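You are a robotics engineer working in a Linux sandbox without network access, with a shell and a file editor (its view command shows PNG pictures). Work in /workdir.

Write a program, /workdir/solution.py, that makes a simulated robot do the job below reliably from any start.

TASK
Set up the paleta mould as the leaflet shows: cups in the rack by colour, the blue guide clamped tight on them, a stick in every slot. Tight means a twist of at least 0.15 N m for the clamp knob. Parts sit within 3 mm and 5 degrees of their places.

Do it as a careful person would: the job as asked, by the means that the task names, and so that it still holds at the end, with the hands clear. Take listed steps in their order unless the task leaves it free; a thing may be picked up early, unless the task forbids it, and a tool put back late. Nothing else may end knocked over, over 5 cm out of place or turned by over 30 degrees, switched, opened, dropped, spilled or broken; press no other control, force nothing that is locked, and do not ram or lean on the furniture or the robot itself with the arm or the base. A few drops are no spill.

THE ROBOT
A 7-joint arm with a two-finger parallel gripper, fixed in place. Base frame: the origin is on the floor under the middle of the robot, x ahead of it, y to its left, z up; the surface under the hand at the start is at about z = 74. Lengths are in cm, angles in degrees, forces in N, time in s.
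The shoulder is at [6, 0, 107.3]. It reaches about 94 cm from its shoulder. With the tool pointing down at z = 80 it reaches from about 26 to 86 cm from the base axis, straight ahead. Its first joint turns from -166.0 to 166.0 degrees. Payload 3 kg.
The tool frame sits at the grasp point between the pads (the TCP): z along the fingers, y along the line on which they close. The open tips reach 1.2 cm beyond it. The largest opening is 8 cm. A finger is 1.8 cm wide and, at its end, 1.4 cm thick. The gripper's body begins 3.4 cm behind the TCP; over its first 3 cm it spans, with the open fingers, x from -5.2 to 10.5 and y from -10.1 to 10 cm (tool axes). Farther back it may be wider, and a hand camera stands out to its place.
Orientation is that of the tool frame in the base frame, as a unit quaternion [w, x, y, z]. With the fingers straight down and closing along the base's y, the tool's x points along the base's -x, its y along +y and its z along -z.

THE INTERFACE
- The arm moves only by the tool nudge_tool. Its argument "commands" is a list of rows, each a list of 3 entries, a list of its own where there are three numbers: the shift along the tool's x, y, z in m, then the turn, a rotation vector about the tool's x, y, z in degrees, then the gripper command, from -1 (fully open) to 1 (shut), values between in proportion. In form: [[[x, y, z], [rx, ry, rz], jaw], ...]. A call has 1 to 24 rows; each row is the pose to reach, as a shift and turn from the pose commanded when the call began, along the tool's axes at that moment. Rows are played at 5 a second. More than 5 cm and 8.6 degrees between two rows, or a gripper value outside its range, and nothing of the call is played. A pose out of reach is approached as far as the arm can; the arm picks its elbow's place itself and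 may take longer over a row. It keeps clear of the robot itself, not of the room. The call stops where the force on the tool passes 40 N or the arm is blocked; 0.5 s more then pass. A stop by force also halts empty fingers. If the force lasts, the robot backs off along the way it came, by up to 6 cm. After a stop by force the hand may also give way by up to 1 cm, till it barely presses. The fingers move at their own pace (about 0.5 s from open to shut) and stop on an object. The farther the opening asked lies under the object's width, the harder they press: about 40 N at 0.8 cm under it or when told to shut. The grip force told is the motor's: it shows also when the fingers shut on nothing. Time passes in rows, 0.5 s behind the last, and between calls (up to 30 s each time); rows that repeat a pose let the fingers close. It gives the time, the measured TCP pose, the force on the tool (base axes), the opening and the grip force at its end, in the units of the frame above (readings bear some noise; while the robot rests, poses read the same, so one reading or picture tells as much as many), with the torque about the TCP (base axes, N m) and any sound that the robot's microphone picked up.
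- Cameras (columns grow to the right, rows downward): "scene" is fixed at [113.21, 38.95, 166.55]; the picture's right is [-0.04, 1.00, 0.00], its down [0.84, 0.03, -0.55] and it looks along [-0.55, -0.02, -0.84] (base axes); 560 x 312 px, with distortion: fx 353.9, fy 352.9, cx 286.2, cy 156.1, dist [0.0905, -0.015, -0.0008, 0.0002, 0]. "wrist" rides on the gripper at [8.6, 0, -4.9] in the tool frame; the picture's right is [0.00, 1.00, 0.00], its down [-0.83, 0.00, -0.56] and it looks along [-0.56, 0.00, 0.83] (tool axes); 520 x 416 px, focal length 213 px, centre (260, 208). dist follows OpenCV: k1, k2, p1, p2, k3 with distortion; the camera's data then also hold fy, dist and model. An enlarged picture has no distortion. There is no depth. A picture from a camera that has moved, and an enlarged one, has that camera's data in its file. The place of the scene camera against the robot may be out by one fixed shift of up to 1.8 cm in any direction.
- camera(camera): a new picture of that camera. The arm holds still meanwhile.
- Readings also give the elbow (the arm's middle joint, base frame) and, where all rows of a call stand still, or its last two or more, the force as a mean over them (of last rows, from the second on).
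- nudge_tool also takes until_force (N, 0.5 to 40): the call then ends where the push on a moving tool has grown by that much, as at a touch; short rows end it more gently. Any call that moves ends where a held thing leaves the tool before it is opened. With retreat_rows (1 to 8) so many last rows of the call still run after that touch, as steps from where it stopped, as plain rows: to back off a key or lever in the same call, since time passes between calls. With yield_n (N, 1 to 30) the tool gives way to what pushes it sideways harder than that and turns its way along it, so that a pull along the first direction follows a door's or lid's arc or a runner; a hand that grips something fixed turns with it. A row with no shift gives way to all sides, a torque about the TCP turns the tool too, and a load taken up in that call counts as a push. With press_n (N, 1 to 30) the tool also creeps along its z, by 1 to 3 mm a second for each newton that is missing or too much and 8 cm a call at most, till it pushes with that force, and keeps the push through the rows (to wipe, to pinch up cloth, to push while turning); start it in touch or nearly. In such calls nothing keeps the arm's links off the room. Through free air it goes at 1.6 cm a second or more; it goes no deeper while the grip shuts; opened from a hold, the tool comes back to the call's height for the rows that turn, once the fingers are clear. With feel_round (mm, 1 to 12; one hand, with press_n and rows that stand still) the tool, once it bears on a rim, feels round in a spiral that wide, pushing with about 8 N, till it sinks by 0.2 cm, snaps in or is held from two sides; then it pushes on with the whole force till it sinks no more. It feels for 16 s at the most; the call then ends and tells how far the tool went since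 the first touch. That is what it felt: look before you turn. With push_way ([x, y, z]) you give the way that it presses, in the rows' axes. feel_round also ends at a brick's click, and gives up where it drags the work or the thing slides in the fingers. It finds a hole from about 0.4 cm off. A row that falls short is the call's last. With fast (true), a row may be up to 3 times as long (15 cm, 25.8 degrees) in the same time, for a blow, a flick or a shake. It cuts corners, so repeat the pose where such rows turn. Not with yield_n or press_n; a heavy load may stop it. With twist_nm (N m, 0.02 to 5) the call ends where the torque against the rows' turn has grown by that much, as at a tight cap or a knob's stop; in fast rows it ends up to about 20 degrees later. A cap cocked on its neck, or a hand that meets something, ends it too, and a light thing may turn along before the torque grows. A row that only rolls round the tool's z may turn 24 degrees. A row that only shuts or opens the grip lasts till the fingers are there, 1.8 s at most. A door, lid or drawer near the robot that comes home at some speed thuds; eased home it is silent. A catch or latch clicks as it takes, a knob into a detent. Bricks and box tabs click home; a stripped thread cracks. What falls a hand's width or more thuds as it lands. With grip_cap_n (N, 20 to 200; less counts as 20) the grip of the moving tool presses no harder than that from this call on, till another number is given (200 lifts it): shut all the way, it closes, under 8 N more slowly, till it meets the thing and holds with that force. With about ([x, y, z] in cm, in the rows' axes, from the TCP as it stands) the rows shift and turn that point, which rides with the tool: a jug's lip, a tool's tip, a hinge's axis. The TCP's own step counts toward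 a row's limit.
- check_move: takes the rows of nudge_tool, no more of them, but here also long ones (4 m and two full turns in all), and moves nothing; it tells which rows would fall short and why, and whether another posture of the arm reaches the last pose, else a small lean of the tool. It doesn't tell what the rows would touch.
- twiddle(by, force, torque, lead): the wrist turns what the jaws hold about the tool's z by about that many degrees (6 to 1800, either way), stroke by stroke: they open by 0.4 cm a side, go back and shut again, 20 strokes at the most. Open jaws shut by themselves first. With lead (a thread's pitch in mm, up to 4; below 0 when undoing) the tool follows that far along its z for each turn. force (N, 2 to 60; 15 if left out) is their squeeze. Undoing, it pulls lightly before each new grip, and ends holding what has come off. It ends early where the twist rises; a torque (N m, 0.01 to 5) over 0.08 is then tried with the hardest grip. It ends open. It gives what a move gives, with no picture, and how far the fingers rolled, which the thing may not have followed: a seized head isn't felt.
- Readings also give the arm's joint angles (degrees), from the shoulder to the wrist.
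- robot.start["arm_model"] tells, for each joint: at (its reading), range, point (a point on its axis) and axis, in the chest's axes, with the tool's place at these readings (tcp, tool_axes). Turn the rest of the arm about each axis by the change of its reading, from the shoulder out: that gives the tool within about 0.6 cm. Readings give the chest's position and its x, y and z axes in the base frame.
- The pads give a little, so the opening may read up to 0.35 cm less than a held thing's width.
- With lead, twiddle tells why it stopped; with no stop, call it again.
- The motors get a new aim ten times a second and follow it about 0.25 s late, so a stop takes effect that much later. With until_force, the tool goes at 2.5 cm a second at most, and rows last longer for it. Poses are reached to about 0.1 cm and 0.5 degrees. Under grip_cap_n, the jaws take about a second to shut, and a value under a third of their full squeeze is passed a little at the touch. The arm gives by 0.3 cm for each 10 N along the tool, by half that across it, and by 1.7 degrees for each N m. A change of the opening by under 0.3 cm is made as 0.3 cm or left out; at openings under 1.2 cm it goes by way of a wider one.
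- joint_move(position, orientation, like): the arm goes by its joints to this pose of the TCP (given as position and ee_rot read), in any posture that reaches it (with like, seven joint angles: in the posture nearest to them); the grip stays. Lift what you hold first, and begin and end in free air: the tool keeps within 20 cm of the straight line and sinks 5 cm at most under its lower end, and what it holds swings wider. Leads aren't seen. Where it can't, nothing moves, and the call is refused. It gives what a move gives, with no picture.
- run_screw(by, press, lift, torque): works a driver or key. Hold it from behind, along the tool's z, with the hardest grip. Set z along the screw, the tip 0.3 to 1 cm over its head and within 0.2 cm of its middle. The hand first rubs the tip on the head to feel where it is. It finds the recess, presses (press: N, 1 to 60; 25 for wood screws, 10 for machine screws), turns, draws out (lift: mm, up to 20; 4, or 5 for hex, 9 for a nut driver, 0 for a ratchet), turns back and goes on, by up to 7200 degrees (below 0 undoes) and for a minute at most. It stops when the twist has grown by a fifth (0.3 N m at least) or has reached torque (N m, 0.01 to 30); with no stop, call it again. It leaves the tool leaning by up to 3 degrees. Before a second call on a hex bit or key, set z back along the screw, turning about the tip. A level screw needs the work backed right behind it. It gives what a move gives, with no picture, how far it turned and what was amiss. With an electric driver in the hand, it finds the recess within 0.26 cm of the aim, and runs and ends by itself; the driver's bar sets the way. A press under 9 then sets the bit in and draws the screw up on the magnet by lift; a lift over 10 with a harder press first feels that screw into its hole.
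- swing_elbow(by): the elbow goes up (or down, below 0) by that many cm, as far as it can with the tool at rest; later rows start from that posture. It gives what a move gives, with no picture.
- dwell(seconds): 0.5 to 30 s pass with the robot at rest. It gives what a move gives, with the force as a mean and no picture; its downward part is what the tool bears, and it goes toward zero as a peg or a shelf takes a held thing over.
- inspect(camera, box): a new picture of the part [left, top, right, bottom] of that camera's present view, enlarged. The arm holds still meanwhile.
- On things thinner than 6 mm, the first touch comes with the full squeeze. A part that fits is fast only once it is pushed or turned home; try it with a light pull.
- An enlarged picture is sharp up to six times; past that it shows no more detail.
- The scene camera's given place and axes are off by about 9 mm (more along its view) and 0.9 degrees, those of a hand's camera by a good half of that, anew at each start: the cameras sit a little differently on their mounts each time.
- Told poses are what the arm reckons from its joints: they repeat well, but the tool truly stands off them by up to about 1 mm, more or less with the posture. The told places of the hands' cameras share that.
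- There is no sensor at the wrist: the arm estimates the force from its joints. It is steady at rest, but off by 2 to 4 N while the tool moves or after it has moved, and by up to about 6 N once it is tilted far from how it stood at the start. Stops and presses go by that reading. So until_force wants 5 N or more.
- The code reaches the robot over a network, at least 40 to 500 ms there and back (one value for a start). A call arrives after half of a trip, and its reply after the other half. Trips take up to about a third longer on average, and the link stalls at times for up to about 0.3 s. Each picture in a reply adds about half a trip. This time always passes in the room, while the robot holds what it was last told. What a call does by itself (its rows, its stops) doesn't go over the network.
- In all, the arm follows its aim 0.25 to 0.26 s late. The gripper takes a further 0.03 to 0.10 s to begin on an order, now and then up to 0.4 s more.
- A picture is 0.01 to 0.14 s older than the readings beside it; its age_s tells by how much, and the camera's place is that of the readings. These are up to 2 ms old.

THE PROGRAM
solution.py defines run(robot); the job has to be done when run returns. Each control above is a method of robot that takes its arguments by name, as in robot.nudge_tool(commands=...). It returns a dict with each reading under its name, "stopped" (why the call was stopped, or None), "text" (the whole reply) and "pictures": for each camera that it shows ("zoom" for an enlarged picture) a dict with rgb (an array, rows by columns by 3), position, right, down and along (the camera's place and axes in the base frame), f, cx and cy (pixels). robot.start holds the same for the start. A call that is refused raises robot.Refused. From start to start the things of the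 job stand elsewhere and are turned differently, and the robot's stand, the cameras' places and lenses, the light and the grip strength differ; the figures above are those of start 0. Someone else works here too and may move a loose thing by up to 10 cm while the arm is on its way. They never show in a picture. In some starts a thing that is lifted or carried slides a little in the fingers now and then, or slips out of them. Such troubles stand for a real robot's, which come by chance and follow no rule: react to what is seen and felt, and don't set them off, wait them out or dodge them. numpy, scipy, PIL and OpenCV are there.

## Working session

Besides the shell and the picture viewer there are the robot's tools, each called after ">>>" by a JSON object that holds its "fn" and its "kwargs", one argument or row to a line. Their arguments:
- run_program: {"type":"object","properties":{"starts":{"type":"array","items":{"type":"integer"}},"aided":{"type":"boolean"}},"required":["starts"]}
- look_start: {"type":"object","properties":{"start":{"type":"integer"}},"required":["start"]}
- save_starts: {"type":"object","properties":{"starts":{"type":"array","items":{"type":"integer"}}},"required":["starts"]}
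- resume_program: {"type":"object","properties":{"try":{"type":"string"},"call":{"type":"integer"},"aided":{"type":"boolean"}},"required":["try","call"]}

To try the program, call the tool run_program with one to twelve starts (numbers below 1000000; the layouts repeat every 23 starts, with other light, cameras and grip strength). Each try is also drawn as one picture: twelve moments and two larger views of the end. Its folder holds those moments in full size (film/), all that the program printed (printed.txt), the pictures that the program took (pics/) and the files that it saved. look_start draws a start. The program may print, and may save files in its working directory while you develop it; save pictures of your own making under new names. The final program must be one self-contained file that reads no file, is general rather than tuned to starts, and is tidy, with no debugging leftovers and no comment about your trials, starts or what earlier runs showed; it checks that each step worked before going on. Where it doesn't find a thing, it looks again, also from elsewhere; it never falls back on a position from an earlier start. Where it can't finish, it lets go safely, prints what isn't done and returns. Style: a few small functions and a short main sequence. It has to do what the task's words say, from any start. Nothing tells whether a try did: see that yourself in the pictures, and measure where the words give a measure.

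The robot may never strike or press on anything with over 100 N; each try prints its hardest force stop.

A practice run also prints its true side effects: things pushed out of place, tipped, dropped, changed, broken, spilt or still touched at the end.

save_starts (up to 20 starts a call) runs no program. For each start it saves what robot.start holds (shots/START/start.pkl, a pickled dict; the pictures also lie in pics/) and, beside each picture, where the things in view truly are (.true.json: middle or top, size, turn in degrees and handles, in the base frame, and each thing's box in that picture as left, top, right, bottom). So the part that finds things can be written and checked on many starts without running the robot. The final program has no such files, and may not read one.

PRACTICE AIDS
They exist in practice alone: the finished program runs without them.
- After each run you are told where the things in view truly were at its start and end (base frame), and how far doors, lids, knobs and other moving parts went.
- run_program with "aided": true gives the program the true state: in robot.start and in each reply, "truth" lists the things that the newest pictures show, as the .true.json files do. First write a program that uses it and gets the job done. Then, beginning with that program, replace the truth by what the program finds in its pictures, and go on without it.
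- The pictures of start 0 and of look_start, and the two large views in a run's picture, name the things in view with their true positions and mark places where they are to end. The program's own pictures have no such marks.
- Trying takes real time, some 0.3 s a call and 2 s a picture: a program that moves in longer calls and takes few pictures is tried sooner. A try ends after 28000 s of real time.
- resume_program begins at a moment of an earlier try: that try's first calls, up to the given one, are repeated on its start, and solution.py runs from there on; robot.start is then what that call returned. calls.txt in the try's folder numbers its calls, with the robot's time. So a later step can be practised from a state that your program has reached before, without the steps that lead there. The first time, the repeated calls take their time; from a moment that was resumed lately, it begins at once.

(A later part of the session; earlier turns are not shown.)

```bash
cd /workdir && cat src/g_bench.py src/i_plan.py src/j_handle.py
```

```text
# ---------------------------------------------------------------- the bench: what stands where, and safe ways between

class Bench:
    """What is known about the table, and moves that keep clear of it."""

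    def __init__(self, robot):
        self.arm = Arm(robot)
        self.board = self.rack = self.leaflet = self.holder = None
        self.things = []
        self.held = self.hold = None

    def all(self, kind):
        return [thing for thing in self.things if thing.kind is kind]

    def fixtures(self):
        boxes = [box(self.board, *corners) for corners in [TABLE, BOARD] + SUPPORTS] + [box(self.rack, *corners) for corners in RACK_BOXES]
        boxes.append(box(self.leaflet @ LEAFLET_FACE, (-LEAFLET_HEIGHT / 2, -LEAFLET_WIDTH / 2, -0.5),
                         (LEAFLET_HEIGHT / 2, LEAFLET_WIDTH / 2, 0.3)))
        boxes.append(box(self.leaflet, (-22, -LEAFLET_WIDTH / 2, 0), (-12, LEAFLET_WIDTH / 2, 20)))
        return boxes + [box(self.holder, *HOLDER)]

    def obstacles(self, without=None):
        return self.fixtures() + [box(thing.pose, *corners) for thing in self.things for corners in thing.kind.boxes
                                  if thing.pose is not None and thing not in (without, self.held)]

    def keep_outs(self):
        """The obstacles, and all the room into which a part may have been moved."""
        return self.obstacles() + [box(self.board, (-14, -55, 0), (30, 45, 11.5))]

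    def move_rack(self, pose):
        """Notes where the rack is now; what sits in it goes along."""
        for thing in self.things:
            if thing.done:
                thing.pose = pose @ inv(self.rack) @ thing.pose
        self.rack = pose

    def free_seats(self, thing):
        """The seats for its kind that no other thing takes up."""
        others = [inv(self.rack) @ other.pose for other in self.all(thing.kind) if other is not thing and other.pose is not None]
        return [seat for seat in thing.kind.seats if all(apart(seat, pose) > 2 for pose in others)]

    def gaps(self, poses, joints, boxes, opening=None):
        """The gaps that the hand with its load, and the arm, leave at each pose."""
        balls = hand_balls(self.arm.width if opening is None else opening)
        if self.held:
            load = self.held.kind.balls
            balls = np.concatenate([balls, np.column_stack([carry(self.held.in_hand, load[:, :3]), load[:, 3]])])
        return clearance(boxes, poses, balls), self.arm.linkage.clearance(boxes, joints)

    def route(self, goal, height):
        """Three legs to the goal: up to that height, across by the joints, and down."""
        arm = self.arm
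        high = [shift(z=max(height - pose[2, 3], 0)) @ pose for pose in (arm.pose, goal)]
        legs = [between(arm.pose, high[0], 3), None, between(high[1], goal, 3)]
        joints, reached = arm.linkage.solve([arm.pose] + legs[0] + [high[1]] + legs[2])
        split = len(legs[0]) + 1
        joints[:split, 6] += np.round((arm.joints[6] - joints[:split, 6]) / 360) * 360
        change = joints[split] - joints[split - 1]
        count = int((np.abs(change) / [3, 3, 5, 5, 6, 6, 6]).max()) + 1
        across = joints[split - 1] + np.outer(np.arange(1, count + 1) / count, change)
        legs[1] = list(arm.linkage.poses(across[:-1])) + [high[1]]
        return legs, np.concatenate([joints[:split], across, joints[split + 1:]]), reached[split:].all()

    def travel(self, goal):
        """Goes to a pose in free air by the lowest clear way."""
        arm, boxes, best = self.arm, self.keep_outs(), (-99, None)
        lowest = min(arm.pose[2, 3], goal[2, 3])
        for height in lowest + np.array([0, 2, 4, 6, 9, 12, 16, 21, 27, 34, 42]):
            legs, joints, reached = self.route(goal, height)
            hand, links = self.gaps([arm.pose] + sum(legs, []), joints, boxes)
            needed = np.repeat(np.minimum([hand[0] - 0.05, 1.5, hand[-1] - 0.05], 1.5), [len(legs[0]) + 1, len(legs[1]), len(legs[2])])
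            spare = min((hand - needed).min(), links.min() - min(3, links[0] - 0.2, links[-1] - 0.2))
            if reached and spare > best[0]:
                best = spare, legs
            if best[0] >= 0:
                break
        if best[0] < -0.7:
            raise Trouble("no clear way for the arm")
        for leg in best[1]:
            if apart(arm.pose, leg[-1]) > 0.25 or np.linalg.norm(rotvec(inv(arm.pose) @ leg[-1])) > 0.5:
                stop = arm.follow([pose for a, b in zip([arm.pose] + leg, leg) for pose in between(a, b, 4.6, 8)])
                if stop:
                    raise Trouble(f"a move was stopped: {stop}")
                if leg is best[1][1]:
                    arm.raise_elbow()

    def hidden(self, view, thing):
        """Whether something else stands between the camera and a thing."""
        return distance_to(self.obstacles(thing), np.linspace(view.pose[:3, 3], thing.middle, 60)).min() < 0.7

    def bearing(self, point):
        return heading(point - self.arm.linkage.shoulder)

    def view_of(self, point, distance, yaw, lean=0.0):
        """Looks at a point with the hand camera, from as near to the wished stand as the arm can."""
        mount, stands = self.arm.mounts[0], []
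        for farther, swing, tilt in itertools.product((0, 4, 9, 16), (0, 20, -20, 45, -45, 80, -80), (0, 12, -12, 26)):
            pose = downward((0, 0, 0), self.bearing(point) + yaw + swing, lean + tilt)
            pose[:3, 3] = point - carry(pose @ mount, (distance + farther) * Z)
            stands.append((farther / 4 + abs(swing) / 20 + abs(tilt) / 12, pose))
        poses = [pose for _, pose in sorted(stands, key=lambda stand: stand[0])]
        joints, reached = self.arm.linkage.solve(poses)
        hand, links = self.gaps(poses, joints, self.keep_outs())
        good = np.flatnonzero(reached & (hand > 2) & (links > 4))
        if not len(good):
            raise Trouble("no place to look from")
        self.travel(poses[good[0]])
        return self.arm.look()


# ---------------------------------------------------------------- choosing holds

Step = namedtuple("Step", "cost hold tool stop seat")
REGRIP_COST = 2.5


def strain(bench, thing, tools, width):
    """What it costs to hold a thing with the tool at each pose; infinite where the arm can't, or would touch.

    For a stick the fingertips may graze the ground.
    """
    costs, boxes = np.full(len(tools), np.inf), bench.obstacles(thing)
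    tools = shift(z=0.35 * (thing.kind is STICK)) @ tools
    live = np.flatnonzero((tools[:, 2, 2] < -0.4) & (np.abs(tools[:, 2, 1]) < 0.15))
    if not len(live):
        return costs
    boxes = [one for one in boxes if distance_to([one], tools[live, :3, 3]).min() < 45]
    near = [one for one in boxes if distance_to([one], tools[live, :3, 3]).min() < 20]
    gap = clearance(near, tools[live], hand_balls(width + 2 * MARGIN))
    live, gap = live[gap > 0.12], gap[gap > 0.12]
    if len(live):
        joints, reached = bench.arm.linkage.solve(tools[live])
        room = bench.arm.linkage.clearance(boxes, joints)
        cost = (2 * np.exp(-gap / 0.3) + 2 * np.exp(-room / 1.5) + 2 * (1 + tools[live, 2, 2]) + 0.5 * ramp(joints[:, 3], 55, 31)
                + ramp(np.abs(joints[:, 6] + 45), 100, 150))
        costs[live] = np.where(reached & (room > 1), cost, np.inf)
    return costs


def hold_costs(bench, thing, poses, holds):
    """For each pose of a thing and each hold, the least cost and the tool's pose, over the thing's like sides."""
    tools = np.asarray(poses)[:, None, None] @ np.array(thing.kind.likes) @ np.array([hold.pose for hold in holds])[:, None]
    costs, widths = np.empty(tools.shape[:3]), np.array([hold.width for hold in holds])
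    for width in set(widths):
        some = tools[:, widths == width]
        costs[:, widths == width] = strain(bench, thing, some.reshape(-1, 4, 4), width).reshape(some.shape[:3])
    best = costs.argmin(2)[..., None, None, None]
    return costs.min(2) + [hold.cost for hold in holds], np.take_along_axis(tools, best, 2)[:, :, 0]


def free_spot(bench, thing):
    """The middle of the emptiest level patch within easy reach."""
    boxes = bench.obstacles(thing)
    points = carry(bench.board, grid(np.arange(-20, 30, 2.0), np.arange(-50, 50, 2.0), [0.0]).reshape(-1, 3))
    heights = ground(boxes, points[:, None] + ring(6, 6, 0, 6, 8))
    points[:, 2] = heights[:, 0]
    reach = np.linalg.norm((points - bench.arm.linkage.shoulder)[:, :2], axis=1)
    merit = np.minimum(distance_to(boxes[2:], points + 5 * Z), 18) - 0.5 * np.maximum(np.abs(reach - 62) - 6, 0)
    merit -= 0.02 * np.linalg.norm(points - thing.middle, axis=1)
    return points[np.where((np.ptp(heights, axis=1) < 0.1) & (heights[:, 0] > 0), merit, -99).argmax()]


def stops_for(bench, thing, high=True):
    """Poses in which a thing may be set down for a new hold; a knob has room to be turned over on the guide."""
    spots = [free_spot(bench, thing)]
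    if thing.kind is KNOB and high and covered(bench):
        spots += [carry(bench.rack, (0, y, GUIDE_TOP)) for y in (-7.0, 7.0)]
    return [level(spot, bench.bearing(spot) + yaw) @ rest for spot in spots for rest in thing.kind.rests if rest[2, 2] > -0.5
            for yaw in np.arange(0, 360 / thing.kind.sides if rest[2, 2] > 0.5 else 360, 45)]


def plan(bench, thing, seats, direct=False):
    """The cheapest first step toward one of the seats, or None where no hold reaches the thing."""
    holds, stops = thing.kind.holds, [bench.rack @ seat for seat in seats]
    (here,), (tools,) = hold_costs(bench, thing, [thing.pose], holds)
    at_release = [hold._replace(pose=shift(z=hold.drop) @ hold.pose, cost=hold.cost if hold.final else np.inf) for hold in holds]
    onward = there = hold_costs(bench, thing, stops, at_release)[0]
    if not direct and (here + there).min() > REGRIP_COST and np.isfinite(here).any():
        stops += stops_for(bench, thing)
        costs = hold_costs(bench, thing, stops[len(seats):], holds)[0]
        for _ in range(4):
            onward = np.vstack([there, costs + (costs + onward.min(0)).min(1)[:, None] + REGRIP_COST])
    stop, hold = np.unravel_index((here + onward).argmin(), onward.shape)
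    cost = here[hold] + onward[stop, hold]
    return Step(cost, holds[hold], tools[hold], stops[stop], seats[stop] if stop < len(seats) else None) if np.isfinite(cost) else None


def plan_fetch(bench, thing):
    """A pinch with the very fingertips and the arm stretched out, for a thing that no proper hold reaches."""
    steps, corners = [], carry(thing.pose, thing.kind.corners)
    offsets = grid(np.arange(-1.5, 0.4, 0.3), [0.0], np.arange(0.3, 1.9, 0.3)).reshape(-1, 3)
    overreach = np.linalg.norm(np.maximum(np.abs(offsets) - (0.6, 0, 0.8), 0), axis=1)
    for yaw in range(-45, 46, 9):
        poses = [downward(thing.middle, bench.bearing(thing.middle) + 180 + yaw, -lean) for lean in (0, 15, 30, 38, 45, 52)]
        tools = np.array([pose @ shift(*-offset) for pose in poses for offset in offsets])
        width = np.ptp(corners @ poses[0][:3, 1])
        if width < 8 - 2 * MARGIN:
            costs = strain(bench, thing, tools, width) + 6 * np.tile(overreach, len(poses)) + width
            steps.append(Step(costs.min(), Hold(inv(thing.pose) @ tools[costs.argmin()], width, 0), tools[costs.argmin()], None, None))
    if not any(np.isfinite(step.cost) for step in steps):
        raise Trouble(f"the {thing.name} is out of reach")
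    return min(steps, key=lambda step: step.cost)


def easiest(bench, poses):
    """Of these poses of the held thing and their likes, the one that the tool brings it to most easily, or None."""
    poses = [pose @ like for pose in poses for like in bench.held.kind.likes]
    costs = strain(bench, bench.held, np.array(poses) @ inv(bench.held.in_hand), bench.arm.width)
    return poses[costs.argmin()] if np.isfinite(costs.min()) else None


# ---------------------------------------------------------------- picking up and setting down

def close_up(bench, thing, view=None):
    """An enlarged picture of a thing from where the hand is."""
    view = view or bench.arm.look()
    pose = bench.arm.pose @ thing.in_hand if thing is bench.held else thing.pose
    return bench.arm.zoom(view, carry(pose, thing.kind.corners), 22)


def check_round(bench, thing):
    """Looks at a thing and its neighbours once more, and fails if one of them has moved."""
    view = bench.arm.look()
    for other in bench.all(CUP) + bench.all(KNOB):
        if not other.done and other is not thing and other.pose is not None and np.linalg.norm(other.middle - thing.middle) < 16:
            score = agreement([view], other, other.pose)
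            if score is not None and score < 0.3 and not bench.hidden(view, other):
                note('BYSTANDER', other.name, score)
                other.astray = True
    close = close_up(bench, thing, view)
    score, pose = settle([close], thing, thing.pose, (0.7, 0.7, 0.03, 0, 0, 10))
    keep('hovers', close)
    note('hover', thing.name, round(score, 2), pz(inv(thing.pose) @ pose))
    if score > thing.kind.least + 0.15:
        thing.pose = pose
    elif score < thing.kind.least - 0.2 or apart(pose, thing.pose) > 0.5:
        thing.astray = True
    if any(other.astray for other in bench.things):
        raise Trouble("something has moved")


def holding(bench):
    return bench.held is not None and bench.arm.width > max(bench.hold.width - 1.2, bench.hold.width / 3)


def check_load(bench):
    """Measures how the held thing sits in the fingers."""
    arm, thing = bench.arm, bench.held
    if not holding(bench):
        raise Trouble(f"the {thing.name} is not in the hand")
    if thing.kind is STICK:
        return
    view, fits, pads = close_up(bench, thing), [], level(arm.pose[:3, 3], heading(arm.pose[:3, 1]) - 90)
    slips = ((0, 0, 0.3), (0, 0, 0.7), (0.9, 0, 0.7), (0, 12, 0.7), (0, -12, 0.7), (1.8, 0, 0.7), (0, 28, 0.7), (0, -28, 0.7))
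    for sideways, (slide, swing, reach) in itertools.product((0.5 * (thing.kind is GUIDE), 0.5), slips):
        guess = shift(z=-slide) @ arm.pose @ turn(y=swing) @ thing.in_hand
        pose, share = fit([view], guess, thing.shape, (sideways, 0.03, 0.5, 1, 6, 1), (reach, 0.35, 0.22, 0.15, 0.1), inv(guess) @ pads)
        fits.append((share - 0.2 * sideways, agreement([view], thing, pose) or 0.0, pose))
        share, score, pose = max(fits, key=lambda found: found[0] + 0.4 * found[1])
        if len(fits) > 1 and score > thing.kind.least and share > 0.4:
            break
    keep('loads', view)
    note('load', thing.name, score, share, pz(inv(arm.pose) @ pose @ inv(thing.in_hand)), arm.width)
    if score < thing.kind.least - 0.15:
        raise Trouble(f"the {thing.name} sits askew in the hand")
    thing.in_hand = inv(arm.pose) @ pose


def height_over(thing, tool):
    """How far the tool has to rise for its fingertips to be well over the thing."""
    return max(carry(thing.pose, thing.kind.corners)[:, 2].max() - tool[2, 3], 0) + 3.5


def descend(arm, tool, force, beyond=0.12):
    """Goes straight down to a pose and a little beyond, slowly at the end, till a touch; gives how far short it ended."""
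    start, near = shift(z=max(arm.pose[2, 3] - tool[2, 3] - 0.3, 0.5)) @ tool, shift(z=0.5) @ tool
    arm.line(start)
    way = between(start, near, 0.3) + between(near, shift(z=-beyond) @ tool, 0.11)
    stop = arm.follow(way + way[-1:], until_force=force)
    note('lower', bool(stop), pz(inv(tool) @ arm.pose), arm.force)
    return arm.pose[2, 3] - tool[2, 3]


def pick_up(bench, thing, step):
    arm, hold = bench.arm, step.hold
    thing.pose = step.tool @ inv(hold.pose)
    arm.jaws(hold.width + 2 * MARGIN)
    bench.travel(shift(z=height_over(thing, step.tool)) @ step.tool)
    if thing.kind is not STICK or hold.drop:
        check_round(bench, thing)
    tool, thing.sure = thing.pose @ hold.pose, False
    if descend(arm, tool, 8, 0.3) > 0.5 if hold.drop else descend(arm, tool, 12, 0) > 0.4:
        raise Trouble(f"the fingers met something at the {thing.name}")
    arm.jaws(0, grip_cap_n=thing.kind.grip)
    note('grip', arm.width, pz(inv(tool) @ arm.pose))
    bench.held, bench.hold = thing, hold
    thing.in_hand = inv(shift(z=arm.pose[2, 3] - tool[2, 3]) @ tool) @ thing.pose
    if not holding(bench) or arm.width > hold.width + 0.8:
        bench.held = None
        raise Trouble(f"the {thing.name} was missed")
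    arm.rise(3.5, 1.0)
    check_load(bench)


def bring_over(bench, pose, height):
    """Carries the held thing to a height over the pose and measures the hold there; gives the like pose it chose."""
    pose = easiest(bench, [pose])
    if pose is None:
        raise Trouble(f"the {bench.held.name} sits badly in the hand")
    bench.travel(shift(z=height) @ pose @ inv(bench.held.in_hand))
    check_load(bench)
    return pose


def lower(bench, pose, force=9):
    """Lowers the held thing straight onto a pose; gives how far short it ended."""
    short = descend(bench.arm, pose @ inv(bench.held.in_hand), force)
    if not holding(bench):
        raise Trouble(f"the {bench.held.name} slipped out")
    return short


def let_go(bench):
    arm, thing = bench.arm, bench.held
    thing.pose, bench.held = arm.pose @ thing.in_hand, None
    arm.jaws(arm.width + 2 * MARGIN + 0.1)
    arm.rise(height_over(thing, arm.pose), 2.0)


def set_down(bench, pose):
    thing = bench.held
    pose = bring_over(bench, pose, 3)
    lower(bench, pose)
    let_go(bench)
    score, thing.pose = settle([close_up(bench, thing)], thing, pose, (0.7, 0.7, 0.03, 0, 0, 10))
    note('down', round(score, 2), pz(inv(pose) @ thing.pose))
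    thing.sure = thing.kind is CUP and score > 0.85


def put_aside(bench):
    """Sets the held thing down on a free spot, in whatever way it can."""
    thing = bench.held
    pose = easiest(bench, stops_for(bench, thing, high=False))
    if pose is None:
        spot = free_spot(bench, thing)
        pose = downward(spot, bench.bearing(spot)) @ thing.in_hand
        pose = shift(z=max(spot[2] - carry(pose, thing.kind.corners)[:, 2].min(), 1.4)) @ pose
    bench.travel(shift(z=4) @ pose @ inv(thing.in_hand))
    lower(bench, shift(z=-0.5) @ pose)
    let_go(bench)


def recover(bench):
    """Frees the hand after a step that went wrong."""
    arm, thing = bench.arm, bench.held
    if holding(bench):
        try:
            put_aside(bench)
        except Trouble:
            if holding(bench):
                raise
    if bench.held:
        thing.pose, thing.astray, bench.held = arm.pose @ thing.in_hand, True, None
        thing.pose = shift(z=min(ground(bench.obstacles(thing), thing.middle) + 2 - thing.middle[2], 0)) @ thing.pose
        for other in bench.all(CUP) + bench.all(KNOB):
            other.sure = False
    elif arm.opening < 1:
        arm.jaws(arm.width + 2 * MARGIN)
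    if arm.pose[2, 3] < BOARD_HEIGHT + 16:
        arm.rise(4)


def sits(bench, thing, seat):
    """Whether a thing is home in that seat."""
    offset, middle = inv(bench.rack @ seat) @ thing.pose, thing.seated.kind.middle
    miss = carry(offset, middle) - middle
    return np.abs(miss).max() < 0.4 and miss[2] < 0.2 and angle(offset[:3, 2], Z) < 5


def seats_for(bench, thing):
    """The free seats in which a thing belongs."""
    return [seat for seat in bench.free_seats(thing)
            if thing.kind is not CUP or seat[1, 3] == COLUMNS[COLOURS.index(thing.material)]]


def install(bench, thing, put_in):
    """Brings a thing into one of its seats, with as many new holds and new tries as that takes."""
    reason = f"the {thing.name} could not be brought to its place"
    for _ in range(14):
        try:
            take_stock(bench, thing)
            seats = seats_for(bench, thing)
            thing.seat = next((seat for seat in seats if sits(bench, thing, seat)), None)
            if thing.done:
                return
            step = plan(bench, thing, seats) or plan_fetch(bench, thing)
            note('plan', thing.name, round(step.cost, 2), pz(inv(bench.rack) @ thing.pose), 'hold', pz(step.hold.pose), step.hold.width, 'stop', step.stop is None or pz(inv(bench.rack) @ step.stop))
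            pick_up(bench, thing, step)
            if step.seat is not None:
                put_in(bench, step.seat)
            elif step.stop is not None:
                set_down(bench, step.stop)
            else:
                put_aside(bench)
        except Trouble as trouble:
            reason = str(trouble)
            note('TROUBLE', reason, pz(inv(bench.rack) @ bench.arm.pose), bench.arm.width)
            recover(bench)
    raise Trouble(reason)
```

```bash
cd /workdir && cat src/k_steps.py src/h_find.py
```

```text
# ---------------------------------------------------------------- the leaflet's steps

def approach(bench, seat, height, spots=()):
    """Carries the held thing over a seat and measures hold and rack there; gives the seat, turned as suits the hand."""
    seat = inv(bench.rack) @ bring_over(bench, bench.rack @ seat, height)
    if not sight_rack(bench, spots):
        measure_rack(bench)
        seat = inv(bench.rack) @ bring_over(bench, bench.rack @ seat, height)
    return seat


def feed(bench, seat, slack, step):
    """Lowers the held thing into a seat, trying round about where it catches."""
    for dx, dy in ((0, 0), (0, 0), (1, 0), (-1, 0), (0, 1), (0, -1), (1, 1), (-1, -1), (1, -1), (-1, 1)):
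        if lower(bench, bench.rack @ seat @ shift(dx * step, dy * step)) < slack:
            return
        bench.arm.rise(1.5)
        check_load(bench)
    give_up(bench)


def give_up(bench):
    """Ends a try at a seat; the next one starts with the rack measured anew."""
    measure_rack(bench)
    raise Trouble(f"the {bench.held.name} would not go into its place")


def release(bench, seat):
    """Lets go at a seat and measures how the thing sits there."""
    thing = bench.held
    let_go(bench)
    shown, view = thing.seated, bench.arm.look()
    view = bench.arm.zoom(view, carry(bench.rack @ seat, shown.kind.corners), 22)
    score, thing.pose = settle([view], shown, bench.rack @ seat, (0.15, 0.15, 0.4, 1, 1, 2), (0.5, 0.3, 0.2, 0.12))
    thing.sure = score > thing.kind.least and sits(bench, thing, seat)
    keep('placed', view)
    note('seated', thing.name, thing.sure, round(score, 2), pz(inv(bench.rack @ seat) @ thing.pose))


def seat_cup(bench, seat):
    seat = approach(bench, seat, 10)
    feed(bench, seat, 1.0, 0.3)
    release(bench, seat)


def fill_rack(bench):
    """Puts in the cups, the easiest first."""
    while not all(cup.done for cup in bench.all(CUP)):
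        cups = [cup for cup in bench.all(CUP) if not cup.done]
        steps = [plan(bench, cup, seats_for(bench, cup), direct=True) for cup in cups]
        install(bench, cups[np.argmin([step.cost if step else 99 for step in steps])], seat_cup)
    checkpoint(bench, 'cups')


def seat_guide(bench, seat):
    seat = approach(bench, seat, 13, [outline(5, 1.1, BLOCK_TOP, 0, y) for y in STUDS])
    bench.arm.line(shift(z=3.2) @ bench.rack @ seat @ inv(bench.held.in_hand))
    check_load(bench)
    feed(bench, seat, 0.3, 0.15)
    release(bench, seat)


def fit_guide(bench):
    install(bench, bench.all(GUIDE)[0], seat_guide)
    checkpoint(bench, 'guide')


def round_stud(seat):
    """The guide's end at a knob's seat, as a spot to look at."""
    return [outline(3.4, 3.0, GUIDE_TOP, 0, 0.85 * seat[1, 3])]


def seat_knob(bench, seat):
    """Sets the knob on a stud; where it catches on the stud's end, the hand feels round for the hole."""
    arm, knob = bench.arm, bench.held
    seat = approach(bench, seat, 2.5, round_stud(seat))
    for spiral in (2, 2, 3, 4):
        goal = bench.rack @ seat
        if lower(bench, goal, 6) > 0.35:
            arm.follow([arm.pose] * 3, press_n=8, feel_round=spiral, push_way=(-arm.pose[2, :3]).tolist())
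            note('felt', pz(inv(goal) @ arm.pose @ knob.in_hand))
        if holding(bench) and (arm.pose @ knob.in_hand)[2, 3] - goal[2, 3] < 0.35:
            return release(bench, seat)
        arm.rise(1.8)
        check_load(bench)
        sight_rack(bench, round_stud(seat))
    give_up(bench)


def knob_height(bench, knob):
    """How far over the guide the knob stands on its stud."""
    view, down = close_up(bench, knob), bench.rack @ shift(z=GUIDE_TOP - THREAD_START) @ knob.seat
    fits = [fit([view], shift(z=z) @ down, knob.shape, (0.03, 0.03, 0.4, 0, 0, 0), (0.3, 0.2, 0.1)) for z in (0, 0.3, 0.6)]
    knob.pose, share = max(fits, key=lambda found: found[1])
    keep('knobs', view)
    note('knob height', knob.pose[2, 3] - down[2, 3], share)
    return knob.pose[2, 3] - down[2, 3]


def screw(arm, by):
    """Turns what is between the fingers along the thread and rolls the open hand back; True once the twist is that of a tight knob."""
    start = arm.pose
    reply = arm.note(arm.robot.twiddle(by=by, lead=np.sign(by) * 1.0, torque=KNOB_TWIST * (1 if by > 0 else 2)))
    note('twiddle', reply['stopped'], reply['fingers rolled'], reply['t'], arm.pose[:3, 3], arm.joints)
    arm.jaws(2.8 + 2 * MARGIN)
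    arm.line(shift(z=arm.pose[2, 3] - start[2, 3]) @ start)
    arm.raise_elbow()
    return "torque asked for" in (reply["stopped"] or "")


def tighten(bench, knob):
    """Screws a knob down till it is tight and bears on the guide; one that binds higher up is eased and tried again."""
    arm = bench.arm
    for _ in range(4):
        arm.jaws(2.8 + 2 * MARGIN)
        for _ in range(2):
            bench.travel(downward(knob.middle + 5 * Z, bench.bearing(knob.middle)))
            if sight_rack(bench, round_stud(knob.seat)):
                break
            measure_rack(bench)
        top = (*carry(bench.rack, knob.seat[:3, 3])[:2], knob.pose[2, 3] + 1.65)
        if apart(arm.pose, shift(*top)) < 6 and descend(arm, downward(top, bench.bearing(knob.middle)), 12, 0) < 0.4:
            tight = any(screw(arm, 540) for _ in range(8))
            if tight and knob_height(bench, knob) < 0.25:
                arm.rise(5)
                return
            for _ in range(3 * tight):
                screw(arm, -120)
        arm.rise(5)
    raise Trouble("a knob would not screw down tight")


def clamp_guide(bench):
    for knob in bench.all(KNOB):
        install(bench, knob, seat_knob)
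        tighten(bench, knob)
    checkpoint(bench, 'knobs')


def find_tip(view, in_hand):
    """The held stick's pose, by where its wood ends against the guide."""
    pose = view.tool @ in_hand
    end = carry(in_hand, STICK.corners[view.project(carry(pose, STICK.corners))[:, 1].argmin()]) * (1, 0, 1)
    swings = np.arange(-30, 30.1, 0.25)
    wood = view.sample(view.tint("wood"), np.array([carry(view.tool @ turn(y=swing), end) for swing in swings]))
    drop = np.correlate(np.pad(wood, 16, "edge"), np.r_[np.full(16, 1 / 16), 0, np.full(6, -1 / 6), np.zeros(10)])
    pose = view.tool @ turn(y=swings[(drop - 0.01 * np.abs(swings)).argmax()]) @ in_hand
    return fit([view], pose, lambda view, pose: [(silhouette(view, pose, STICK.corners), "warm")],
               (0.1, 0.1, 0.1, 1, 1, 0.3), (0.3, 0.2, 0.12, 0.08), inv(pose) @ view.tool)


def sight_stick(bench, slot):
    """Measures the held stick's tip and the slot under it in the same picture."""
    arm, stick = bench.arm, bench.held
    check_load(bench)
    points = np.concatenate([carry(bench.rack @ slot, ring(3, 3, 0, 0)), carry(arm.pose @ stick.in_hand, [-4 * Z, 5 * Z])])
    view = arm.zoom(arm.look(), points)
    rack, marked = fit([view], bench.rack, covered_rack_shape, (0.15, 0.15, 0, 0, 0, 0.1), (0.3, 0.15, 0.1))
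    pose, share = find_tip(view, stick.in_hand)
    note('sight stick', marked, pz(inv(bench.rack) @ rack)[:2], share, pz(inv(stick.in_hand) @ inv(arm.pose) @ pose), 'tip', carry(inv(rack @ slot), pose[:3, 3]))
    keep('tips', view)
    bench.move_rack(rack)
    stick.in_hand = inv(arm.pose) @ pose


def seat_stick(bench, seat):
    arm, stick, drop = bench.arm, bench.held, bench.hold.drop
    seat = shift(z=-drop) @ approach(bench, shift(z=drop) @ seat, GUIDE_TOP - STICK_SEAT - drop + 2)
    slot = shift(z=GUIDE_TOP - STICK_SEAT) @ seat
    for dx in 0.08 * np.array([0, 0, 1, -1, 2, -2, 3, -3, 4, -4, 5, -5]):
        for _ in range(4):
            sight_stick(bench, slot)
            miss = carry(inv(bench.rack @ slot @ shift(dx)) @ arm.pose, stick.in_hand[:3, 3])
            if abs(miss[0]) < 0.04 and abs(miss[1]) < 0.15 and miss[2] < 1.2:
                break
            arm.line(bench.rack @ slot @ shift(dx, 0, 0.8) @ inv(stick.in_hand))
        if lower(bench, bench.rack @ seat @ shift(dx, 0, drop), 6) < 1.5:
            return release(bench, seat)
        arm.rise(1)
    give_up(bench)


def set_sticks(bench):
    for stick in bench.all(STICK):
        if not stick.done:
            install(bench, stick, seat_stick)
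    checkpoint(bench, 'sticks')


# ---------------------------------------------------------------- finding everything

RACK_VIEWS = [((8, 0, 3), 28, 0, 0), ((8, -7, 3), 26, 60, 0), ((8, 7, 3), 26, -60, 0), ((6, 0, 3), 30, 0, -22)]
WIDE_VIEWS = [((14, 20, 0), 34, -50, -5), ((14, 16, 0), 34, 50, -5),
              ((5, -28, 3), 34, 65, -5), ((5, -32, 3), 34, 0, -12), ((5, -34, 3), 34, -65, -5)]
FAR_VIEWS = [((x, y, 0), 40, yaw, -8) for x, y in ((15, -45), (20, -5), (15, 40), (-12, 25)) for yaw in (-45, 45)]
RACK_SHARE = 0.42


def tour(bench, stands):
    for point, distance, yaw, lean in stands:
        yield bench.view_of(carry(bench.board, point), distance, yaw, lean)


def first_look(bench):
    """Places the board and the leaflet roughly, by the scene camera."""
    arm = bench.arm
    for height in (116, 128):
        arm.rise(max(height - arm.pose[2, 3], 1))
        scene = arm.look("scene")
        bench.board = bench.rack = find_board(scene)
        bench.leaflet = None if bench.board is None else find_leaflet(scene, bench.board)
        if bench.leaflet is not None:
            bench.holder = bench.board @ shift(*HOLDER_PLACE)
            return scene
    raise Trouble("the board and the leaflet were not found")


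def measure_guide(bench):
    """Tours the board and calibrates the hand camera on the guide; gives the guide's pose and the views."""
    arm, near = bench.arm, bench.board @ shift(*GUIDE_PLACE)
    for _ in range(3):
        dotted, guesses, views = [], [], []
        for view in tour(bench, RACK_VIEWS + WIDE_VIEWS):
            if not views:
                balance(view, bench.board)
            views.append(view)
            guess = spot_guide(view, near) if view.sees(carry(near, DOTS)).mean() > 0.9 else None
            if guess is not None:
                dotted.append(arm.zoom(view, carry(guess, DOTS), 12))
                guesses.append(guess)
        guide = calibrate(arm, dotted, guesses, [])
        guide = None if guide is None else calibrate(arm, dotted, [guide] * len(dotted), views)
        keep('dotted', *dotted), keep('wide', *views), LOG.update(guide=guide)
        if guide is not None:
            return guide, views
    raise Trouble("the guide was not found")


def measure_fixtures(bench, scene, views):
    """Measures board, rack, holder and leaflet, and corrects the scene camera's place by them."""
    arm, rough = bench.arm, bench.board
    bench.board = fit(views, rough, fixed(BOARD_EDGES, "warm"), (2, 2, 0, 0, 0, 2), (3, 1.5, 0.8, 0.4, 0.2))[0]
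    bench.holder = fit(views, bench.board @ shift(*HOLDER_PLACE), fixed(HOLDER_EDGES), (1, 1, 0, 0, 0, 2), (0.8, 0.4, 0.2))[0]
    bench.rack, share = find_rack(views[:len(RACK_VIEWS)], bench.board)
    if share < RACK_SHARE:
        measure_rack(bench)
    arm.skew["scene"] = inv(scene.told) @ bench.board @ inv(rough) @ scene.pose
    rack_edges, now = carry(inv(bench.board) @ bench.rack, RACK_EDGES), arm.look("scene")
    seen, _ = fit([now, arm.zoom(now, carry(bench.rack, RACK_EDGES), 20)], bench.board,
                  lambda view, pose: [(BOARD_EDGES, "warm"), (rack_edges, "any")], (2, 2, 3, 1, 1, 1), (1.5, 1, 0.5, 0.3, 0.2))
    arm.skew["scene"] = inv(now.told) @ bench.board @ inv(seen) @ now.pose
    bench.leaflet = fit([scene] + views[-3:], bench.board @ inv(rough) @ bench.leaflet, fixed(LEAFLET_EDGES),
                        (2, 2, 0, 0, 0, 4), (2.5, 1.5, 0.8, 0.4))[0]
    keep('scene', scene)
    note('board', pz(bench.board), 'rack', pz(inv(bench.board) @ bench.rack), share, 'skew', pz(arm.skew['wrist']), 'leaflet', pz(inv(bench.board) @ bench.leaflet), 'holder', pz(inv(bench.board) @ bench.holder))


def covered(bench):
    return any(guide.done for guide in bench.all(GUIDE))


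def measure_rack(bench):
    """Finds the rack anew, from several sides."""
    views = list(tour(bench, RACK_VIEWS))
    pose, share = (find_covered_rack if covered(bench) else find_rack)(views, bench.rack)
    keep('racks', *views)
    note('RACK', share, pz(inv(bench.rack) @ pose))
    if share < RACK_SHARE - 0.1:
        raise Trouble("the rack was not found")
    bench.move_rack(pose)


def sight_rack(bench, spots=()):
    """Whether the rack is still in its place, as seen from where the hand is; measures it closely at the spots."""
    view, shape = bench.arm.look(), covered_rack_shape if covered(bench) else rack_shape
    pose, share = fit([view], bench.rack, shape, (0.3, 0.3, 0, 0, 0, 0.5), (0.6, 0.4, 0.25, 0.15, 0.1))
    note('sight', share, pz(inv(bench.rack) @ pose)[[0, 1, 5]])
    if share < RACK_SHARE - 0.07 or apart(pose, bench.rack) > 0.4:
        return False
    if spots:
        close = [bench.arm.zoom(view, carry(bench.rack, points), 15) for points in spots]
        pose, _ = fit(close, bench.rack, shape, (0.15, 0.15, 0, 0, 0, 0.3), (0.3, 0.2, 0.12, 0.08))
        note('close', pz(inv(bench.rack) @ pose)[[0, 1, 5]])
        bench.move_rack(pose)
    return True


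def seek(bench, thing, views, middle, half, ruled_out=()):
    """Puts a thing where the views show it best, if they do."""
    thing.pose, kind = None, thing.kind
    boxes = bench.obstacles()
    taken = [box(other.pose, *kind.boxes[0]) for other in bench.all(kind) if other.pose is not None] + list(ruled_out)
    if kind in (GUIDE, STICK):
        supports = [box(bench.board, *corners) for corners in SUPPORTS if kind is STICK]
        fits = search_flat(views, thing, taken + supports, level(middle, heading(bench.rack[:3, 0])), half)
    else:
        floors = boxes[:2] + [box(bench.rack, *RACK_BOXES[1]), box(bench.holder, *HOLDER)]
        floors += [box(guide.pose, *GUIDE.boxes[0]) for guide in bench.all(GUIDE) if guide.pose is not None]
        fits = search(views, thing, floors, boxes[2:] + taken, middle, half)
    fits = [(score, pose) for score, pose in fits
            if clearance(boxes, [shift(z=-0.6) @ pose], kind.balls)[0] < 0 < distance_to(taken, carry(pose, kind.middle))]
    for seat in bench.free_seats(thing):
        if np.abs(carry(bench.rack, seat[:3, 3]) - middle)[:2].max() < half:
            score, pose = settle(views, thing.seated, bench.rack @ seat, (0.15, 0.15, 0.5, 1, 1, 1))
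            fits.append((score + 0.05, pose))
    score, pose = max(fits, key=lambda found: found[0], default=(0.0, None))
    note('seek', thing.material, half, score, None if pose is None else pz(inv(bench.rack) @ pose))
    if score > kind.least:
        thing.pose = pose
    return thing.pose is not None


def read_pockets(bench):
    """Measures the sticks that stand in the holder; a stick that was thought to be there and is not counts as astray."""
    middle, points = carry(bench.holder, 7 * Z), carry(bench.holder, [(x, y, z) for x, y in POCKETS for z in (3, STICK_LENGTH)])
    square = (heading(bench.holder[:3, 0]) - bench.bearing(middle) + 90) % 180 - 90
    views = [bench.arm.zoom(bench.view_of(middle, 24, square + yaw, 5), points, 12) for yaw in (-70, -25, 25, 70)]
    poses = []
    for x, y in POCKETS:
        fits = [fit(views, bench.holder @ shift(x, y) @ turn(y=lean), Thing(STICK, "any").shape, (0.1, 0.1, 0.05, 1.5, 1.5, 1),
                    (0.4, 0.25, 0.15, 0.1, 0.07), shift(z=1.5)) for lean in (-1.5, 0, 1.5)]
        pose, share = max(fits, key=lambda found: found[1])
        note('pocket', share, pz(inv(bench.holder @ shift(x, y)) @ pose))
        if share > 0.35:
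            poses.append(pose)
    keep('pockets', *views)
    for stick in sorted(bench.all(STICK), key=lambda stick: stick.astray):
        if stick.astray or (not stick.done and stick.pose[2, 2] > 0.9):
            poses.sort(key=lambda pose: 0 if stick.astray else -apart(pose, stick.pose))
            stick.sure = bool(poses) and (stick.astray or apart(poses[-1], stick.pose) < 1)
            stick.pose, stick.astray = poses.pop() if stick.sure else stick.pose, not stick.sure


def inspect_round(bench, thing, ruled_out):
    """Looks at a thing's place from three sides and follows it if it is near by; True once it is measured."""
    for attempt in range(3):
        pose, middle, wide, close = thing.pose, thing.middle, [], []
        for yaw, lean in ((-55, 0), (0, -25), (55, 0)):
            wide.append(bench.view_of(middle, 22, yaw, lean))
            close.append(bench.arm.zoom(wide[-1], middle + 1.25 * (carry(pose, thing.kind.corners) - middle), 12))
        keep('located', *close), keep('around', *wide)
        if seek(bench, thing, close, middle, 7, ruled_out) and np.linalg.norm(thing.middle - middle) < 1.5:
            return True
        if thing.pose is None and attempt:
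            ruled_out.append(box(pose, thing.kind.low, thing.kind.high))
        if not seek(bench, thing, wide, middle, 20, ruled_out):
            break
    return False


def locate(bench, thing):
    """Finds a thing from close by: where it was last, else anywhere on the table."""
    if thing.kind is STICK and (thing.pose is None or apart(thing.pose, bench.holder) < 22):
        read_pockets(bench)
        if thing.sure:
            return
    thing.astray, ruled_out = True, []
    for stands in (None, RACK_VIEWS[1:3] + WIDE_VIEWS, FAR_VIEWS):
        if stands:
            views = list(tour(bench, stands)) + [bench.arm.look("scene")]
            seek(bench, thing, views, carry(bench.board, (8, 0, 0)), 62, ruled_out)
        if thing.pose is not None and inspect_round(bench, thing, ruled_out):
            thing.sure, thing.astray = True, False
            return
    thing.pose = None
    raise Trouble(f"a {thing.name} was not found")


def survey(bench):
    """Finds the fixtures and lists the loose parts."""
    scene = first_look(bench)
    guide, views = measure_guide(bench)
    measure_fixtures(bench, scene, views)
    bench.things = [Thing(GUIDE, "blue", guide)] + [Thing(STICK, "stick", bench.holder @ shift(x, y)) for x, y in POCKETS]
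    bench.things[0].sure = True
    note('guide', pz(inv(bench.rack) @ guide))
    for thing in [Thing(CUP, colour) for colour in 2 * COLOURS] + [Thing(KNOB, "knob") for _ in STUDS]:
        bench.things.append(thing)
        seen, middle = (views[-3:], (5, -33, 0)) if thing.kind is CUP else (views[:-3], (15, 18, 0))
        thing.astray = not seek(bench, thing, seen, carry(bench.board, middle), 32)
        thing.sure = thing.kind is CUP and not thing.astray and thing.pose[2, 2] > 0.9
    take_stock(bench)
    checkpoint(bench, 'survey')


def take_stock(bench, wanted=None):
    """Finds whatever has strayed, and the wanted thing if its pose is not sure."""
    for thing in bench.things:
        if thing.astray or (thing is wanted and not thing.sure):
            locate(bench, thing)
```

```bash
cd /workdir && sed -n 1,110p src/f_things.py; cat dev/dbg.py dev/t7.py dev/o35.py dev/ev.sh dev/mk; cat dev/t8.py
```

```text
# ---------------------------------------------------------------- loose parts

Hold = namedtuple("Hold", "pose width cost final drop", defaults=(False, 0.0))


class Kind:
    """A kind of part: its convex bodies, the ways it can lie, its seats in the rack and how many sides look alike."""

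    def __init__(self, name, bodies, rests, seats, sides, cell, least, grip, marks=None):
        self.name, self.bodies, self.seats, self.sides, self.marks = name, bodies, seats, sides, marks
        self.least, self.grip, self.holds = least, grip, []
        self.likes = [turn(z=360 * k / sides) for k in range(sides)]
        self.boxes = [(corners.min(0), corners.max(0)) for corners, _ in bodies]
        self.corners = np.concatenate([corners for corners, _ in bodies])
        self.low, self.high = self.corners.min(0), self.corners.max(0)
        self.middle = (self.low + self.high) / 2
        self.faces = ConvexHull(self.corners).equations
        points = self.middle + grid(*[np.arange(-k, k + 1) * cell for k in ((self.high - self.middle) / cell + 2).astype(int)]).reshape(-1, 3)
        depth = self.depth(points)
        deep = depth > min(0.2, depth.max() / 2)
        self.inside, self.shell = points[deep], points[(depth < -0.4) & (depth > -0.4 - cell)]
        self.balls = np.concatenate([np.column_stack([points, depth])[deep][::2], np.pad(self.corners[::2], ((0, 0), (0, 1)))])
        self.rests = [shift(*-carry(rest, self.middle)[:2], -carry(rest, self.corners)[:, 2].min()) @ rest for rest in rests]

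    def depth(self, points):
        """How far inside the part the points lie."""
        return -(points @ self.faces[:, :3].T + self.faces[:, 3]).max(-1)

    def add_holds(self, yaw, width, heights, tilts, backs, cost=0.0, final=False):
        """Ways to grip across a width: tilted from the part's axis, and drawn back toward the fingertips."""
        hand = hand_balls(width + 2 * MARGIN)
        for height, tilt, back in itertools.product(heights, tilts, backs):
            for tilt in {tilt, -tilt}:
                pose = downward((0, 0, height), yaw, tilt) @ shift(z=-back)
                bite = max(self.depth(carry(pose, (0, 0, z))) - 0.4 * z for z in (0.2, 0.6, 1.0))
                if bite > 0 and clearance([box(np.eye(4), *corners) for corners in self.boxes], [pose], hand)[0] > 0.25:
                    self.holds.append(Hold(pose, width, cost + 0.2 * back + ramp(bite, 0.6, 0), final))


def lolly(start):
    """The corners of a stick from that far above its lower end."""
    corners = carry(shift(z=STICK_LENGTH / 2) @ turn(y=90), prism(STICK_LENGTH / 2, 0.5, 0.5, -0.1, 0.1))
    return np.maximum(corners, (-1, -1, start))


def edge_hold(height, tilt):
    """Pinches a lying stick by its edges, fingertips on the ground; it is let go well over the guide and slides home."""
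    pose = downward((0.1, 0, height), 0, tilt) @ shift(*-FINGERTIP)
    final = tilt < 70 and height > 6
    return Hold(pose, 1.0, 1 + abs(tilt - 50) / 40 + abs(height - 9) / 8, final, 13.2 - height)


CUP = Kind("cup", [(np.concatenate([ring(0.93, 2.25, 0, 0.3), ring(1.23, 2.55, 8.8, 0.4)]), None)],
           [turn(), turn(y=91.8), turn(x=91.8), turn(x=180)], [shift(x, y, CUP_SEAT) for x, y in PLACES],
           sides=2, cell=0.8, least=0.7, grip=20, marks=loop(ring(1.1, 2.4, 8.8, 0.25)))
CUP.add_holds(90, 2.5, (7.8, 7.2), (0, 12, 24), (0, 0.6), final=True)
CUP.add_holds(90, 2.5, (7.8, 7.2), (35, 45, 55, 65), (0, 0.6))
CUP.add_holds(0, 5.1, (7.8, 7.2), (0, 12, 24, 35, 45, 55, 65), (0, 0.6), 0.2)
CUP.add_holds(90, 2.4, (2.0, 4.4, 6.5), (60, 75, 90, 105, 120, 135), (0.6, 1.5, 2.1), 0.2)
CUP.add_holds(0, 4.9, (2.0, 4.4, 6.5), (60, 75, 90, 105, 120, 135), (0.3, 0.7), 0.2)
KNOB = Kind("knob", [(lathe((1.3, 0.65), (1.42, 0.85), (1.42, 1.9), (1.25, 2.1)), "black"), (lathe((0.9, 0), (0.9, 0.65)), "brass")],
            [turn(), turn(y=90), turn(x=180)], [shift(0, y, THREAD_START) for y in STUDS],
            sides=24, cell=0.5, least=0.55, grip=200)
KNOB.add_holds(0, 2.8, (1.4,), (0,), (0.25,), final=True)
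KNOB.add_holds(0, 2.8, (1.4,), (15, 28, 40, 48), (0.25, 0.6), 0.3, final=True)
KNOB.add_holds(0, 2.8, (1.4,), (48, 62, 75, 90, 105, 118, 132, 140, 152, 180), (0.25, 0.6, 1.0), 0.3)
GUIDE = Kind("guide", [(prism(3.4, 15.3, 0.05, -GUIDE_THICK, 0), None), (prism(0.55, 2.2, 0.2, 0, 2.2), None)],
             [turn()], [shift(z=GUIDE_TOP)], sides=1, cell=1.0, least=0.5, grip=200,
             marks=np.concatenate([loop(ring(0.385, 0.385, 0, 0.385, 10) + dot) for dot in DOTS]))
GUIDE.add_holds(0, 4.4, (1.5,), (0, 12, 24), (0,), final=True)
GUIDE.add_holds(180, 4.4, (1.5,), (0, 12, 24), (0,), final=True)
STICK = Kind("stick", [(lolly(0), None)], [turn(y=90)], [shift(x, y, STICK_SEAT) for x, y in PLACES],
             sides=2, cell=0.5, least=0.56, grip=40)
STICK.likes += [like @ shift(z=STICK_LENGTH) @ turn(x=180) for like in STICK.likes]
STICK.holds += [Hold(downward((0, y, STICK_LENGTH - 0.3), 90, tilt), 0.2, abs(y), True) for y in (0, 0.3, -0.3) for tilt in (0, 14, -14)]
STICK.holds += [edge_hold(height, tilt) for height in (1.0, 3.0, 5.0, 7.0, 8.7, 10.4) for tilt in (42, 50, 58, 66, 90)]
STUB = Kind("stick", [(lolly(GUIDE_TOP - STICK_SEAT), None)], [], [], sides=2, cell=0.5, least=0.5, grip=0)


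class Thing:
    """One loose part: where it is thought to be, and its seat in the rack once it is there."""

    def __init__(self, kind, material, pose=None):
        self.kind, self.material, self.pose = kind, material, pose
        self.name = f"{material} cup" if kind is CUP else kind.name
        self.in_hand, self.seat, self.sure, self.astray = None, None, False, False

    @property
    def done(self):
        return self.seat is not None

    @property
    def middle(self):
        return carry(self.pose, self.kind.middle)

    @property
    def seated(self):
        """What shows of it in its seat."""
        return Thing(STUB, self.material) if self.kind is STICK else self

    def bodies(self, view, pose):
        """Its bodies with their materials, the farthest from the camera first."""
        eye = carry(inv(pose), view.pose[:3, 3])
        return sorted([(corners, material or self.material) for corners, material in self.kind.bodies],
                      key=lambda body: -np.linalg.norm(body[0].mean(0) - eye))

    def shape(self, view, pose):
        edges = [(silhouette(view, pose, corners), material) for corners, material in self.bodies(view, pose)]


def pz(P): return np.r_[P[:3,3],rotvec(P)].round(2)
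OUT, START, LOG, BLOB = [], [], {}, None
def note(*a):
    if OUT:
        print('[%d]' % OUT[1].n, *[round(float(x), 2) if isinstance(x, (float, np.floating)) else x for x in a], file=OUT[0], flush=True)
def keep(name, *views):
    LOG.setdefault(name, []).extend(dict({k: x for k, x in v.__dict__.items() if k not in ('arm', 'tints')}, n=OUT[1].n, held=(B[0].held.kind.name, B[0].held.material, B[0].held.in_hand) if B[0].held else None) for v in views)

ROUTINE = ('stopped', 't', 'position', 'force', 'mean force', 'wrist_torque', 'width', 'grip_force', 'fingers rolled', 'strokes', 'pictures', 'text', 'truth', 'chest', 'elbow', 'joint', 'ee_rot', 'taken', 'stops so far', 'hardest press')
class Counted:
    def __init__(self, robot): self.r, self.n, self.truth, self.truths, self.joints = robot, 0, None, [(0, robot.start.get('truth') or [])], []
    def __getattr__(self, k):
        f = getattr(self.r, k)
        if not callable(f) or k == 'Refused': return f
        def g(**kw):
            self.n += 1
            r = f(**kw)
            if r.get('truth') and k in ('inspect', 'camera'): self.truth = r['truth']; self.truths.append((self.n, r['truth']))
            if 'joint angles' in r: self.joints.append((self.n, k, r['t'], r['position'], r['joint angles'], r['elbow'], r['width']))
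            extra = {x: r[x] for x in r if not x.startswith(ROUTINE) and 'times; it has' not in x and not (k == 'swing_elbow' and 'out of reach' in x)}
            stop = r.get('stopped')
            if extra or (stop and 'as was asked' not in stop and 'twist at' not in stop): note('  !', k, 't=%.1f' % r.get('t', 0), stop and stop[:90], str(extra)[:200], r.get('position'), r.get('joint angles'), r.get('width'))
            return r
        return g

def dump(bench):
    import pickle
    arm = bench.arm
    pickle.dump(dict(LOG, truths=OUT[1].truths, joints=OUT[1].joints, skew=arm.skew, gain=arm.gain, mounts=arm.mounts, rack=bench.rack, board=getattr(bench, 'board', None), leaflet=bench.leaflet, holder=bench.holder,
                     things=[(t.kind.name, t.material, t.pose, t.done) for t in bench.things]), open('log.pkl', 'wb'))

B = []
def debug_run(robot, job):
    import traceback, time, resource
    np.set_printoptions(suppress=True, linewidth=200, precision=2)
    robot = Counted(robot)
    OUT[:] = [open('out.txt', 'w'), robot]
    START[:] = [robot.start]
    LOG.clear()
    bench = restore(robot, BLOB) if BLOB and robot.start.get('t', 1) > 0 else Bench(robot)
    B[:] = [bench]
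    try:
        job(bench)
        note('END cpu', time.process_time(), 'MB', resource.getrusage(resource.RUSAGE_SELF).ru_maxrss // 1024)
    except Exception as e:
        note(traceback.format_exc())
        print('EXC', repr(e)[:150])
    finally:
        dump(bench)

def checkpoint(bench, name):
    import pickle
    arm = bench.arm
    pickle.dump(dict(n=OUT[1].n, start={k: v for k, v in START[0].items() if k != 'pictures'},
                     arm={k: v for k, v in arm.__dict__.items() if k not in ('robot', 'linkage')},
                     bench={k: v for k, v in bench.__dict__.items() if k not in ('arm', 'things', 'views', 'log', 'held', 'hold')},
                     things=[dict(t.__dict__, kind=t.kind.name) for t in bench.things]), open(name + '.cp', 'wb'))
    note('CHECKPOINT', name)

def restore(robot, blob):
    import pickle, base64
    D = pickle.loads(base64.b64decode(blob))
    START[:] = [D['start']]
    kinds = {k.name: k for k in (CUP, KNOB, GUIDE, STICK)}
    arm = Arm.__new__(Arm); arm.__dict__.update(D['arm']); arm.robot = robot; arm.linkage = Linkage(D['start'])
    bench = Bench.__new__(Bench); bench.board = D['bench']['rack']; bench.__dict__.update(D['bench']); bench.arm, bench.held, bench.hold, bench.views = arm, None, None, []
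    bench.things = []
    for d in D['things']:
        t = Thing(kinds[d['kind']], d['material']); old = d.pop('done', None); t.__dict__.update(d, kind=kinds[d['kind']]); bench.things.append(t)
        if t.kind is STICK: t.material = 'stick'
        if old: t.seat = min(t.kind.seats, key=lambda s: apart(bench.rack @ s, t.pose))
    robot.n = D['n']
    return bench

def job(bench):
    if not bench.things:
        survey(bench)
    fill_rack(bench)
    if not bench.things[0].done: fit_guide(bench)
    if not all(t.done for t in bench.all(KNOB)): clamp_guide(bench)
    set_sticks(bench)
    bench.arm.rise(12)

def run(robot):
    debug_run(robot, job)
import sys,re; sys.path.insert(0,'/workdir/dev')
from lib import *
import lib
K={k.name:k for k in (CUP,KNOB,GUIDE,STICK)}
def bench_cp(run,name):
    D=pickle.load(open(f'runs/{run}/{name}.cp','rb'))
    arm=Arm.__new__(Arm); arm.__dict__.update(D['arm']); arm.linkage=Linkage(D['start'])
    b=Bench.__new__(Bench); b.__dict__.update(D['bench']); b.arm,b.held,b.hold,b.things=arm,None,None,[]
    b.board=D['bench'].get('board',b.rack)
    for d in D['things']:
        t=Thing(K[d['kind']],d['material']); old=d.pop('done',None); t.__dict__.update(d,kind=K[d['kind']]); b.things.append(t)
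        if old: t.seat=min(t.kind.seats,key=lambda s:apart(b.rack@s,t.pose))
    return b
if __name__=='__main__':
  lib.note=lambda *a:print('   ',*[round(x,2) if isinstance(x,float) else x for x in a])
  for run in sys.argv[1:]:
    b=bench_cp(run,'survey'); L=load(f'runs/{run}/log.pkl'); print(run)
    knobs=b.all(KNOB)
    for k in knobs: k.pose=None
    for k in knobs+[Thing(KNOB,'knob')]: seek(b,k,L['wide'][-9:-3],carry(b.board,(15,18,0)),32)
#!/bin/sh
# events of runs
for r in "$@"; do echo "== $r"; grep -E "TROUBLE|  !|BYST|CHECK|RACK|END|Trouble:" runs/$r/out.txt | grep -vE "it sank and bears|None .'hardest press|as was asked|twist at" | sed 's/CHECKPOINT /@/; s/  */ /g; s/; the commanded pose.*{}//' | cut -c1-${W:-110} | awk '{k=$0; sub(/^\[[0-9]*\]/,"",k); k=substr(k,1,30); if(k==p){n++} else {if(n)printf "(x%d)",n+1; n=0; printf "%s%s", (index($0,"@")?" ":"\n"), $0}; p=k} END{print ""}'; done
#!/bin/sh
# usage: mk job [checkpoint file]
cd /workdir && cat src/[a-y]_*.py dev/dbg.py dev/$1.py > solution.py
if [ -n "$2" ]; then echo "BLOB = '$(base64 -w0 $2)'" >> solution.py; python3 -c "import pickle;print('call',pickle.load(open('$2','rb'))['n'])"; fi
python3 -c "import solution"

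def job(bench):
    arm = bench.arm; lk = arm.linkage
    def jm(pose, like):
        x, y, z, w = Rotation.from_matrix(pose[:3, :3]).as_quat()
        try:
            r = arm.note(arm.robot.joint_move(position=pose[:3, 3].tolist(), orientation=[w, x, y, z], like=like.tolist()))
            note('jm', r['t'], like, '->', arm.joints, pz(inv(pose) @ arm.pose), r['stopped'])
        except arm.robot.Refused as e:
            note('refused', like, str(e)[:300])
    def at(r, z, lean, b=80): return downward(lk.shoulder * (1, 1, 0) + (r * np.cos(np.radians(b)), r * np.sin(np.radians(b)), z), b + 180, -lean)
    arm.rise(8)
    P = at(80, 96, 40)
    for sw in (0, 40, 0, -80, -60):
        j, ok = lk.solve([P], sw); note(ok)
        jm(P, j[0])
    for r, z in ((82, 93), (84, 90), (86, 88), (88, 88), (90, 88), (91, 88), (91.5, 88), (92, 88), (92.5, 88), (80, 96)):
        Q = at(r, z, 40); arm.line(Q, 1.0); j, ok = lk.solve([Q], arm.joints[2])
        note(r, z, arm.joints, pz(inv(Q) @ arm.pose)[:3], ok, j[0])
    Q = at(88, 88, 40); arm.line(Q); jm(Q, lk.solve([Q], -70)[0][0]); jm(shift(z=-1) @ Q, lk.solve([shift(z=-1) @ Q], -70)[0][0])

def run(robot):
    debug_run(robot, job)
```

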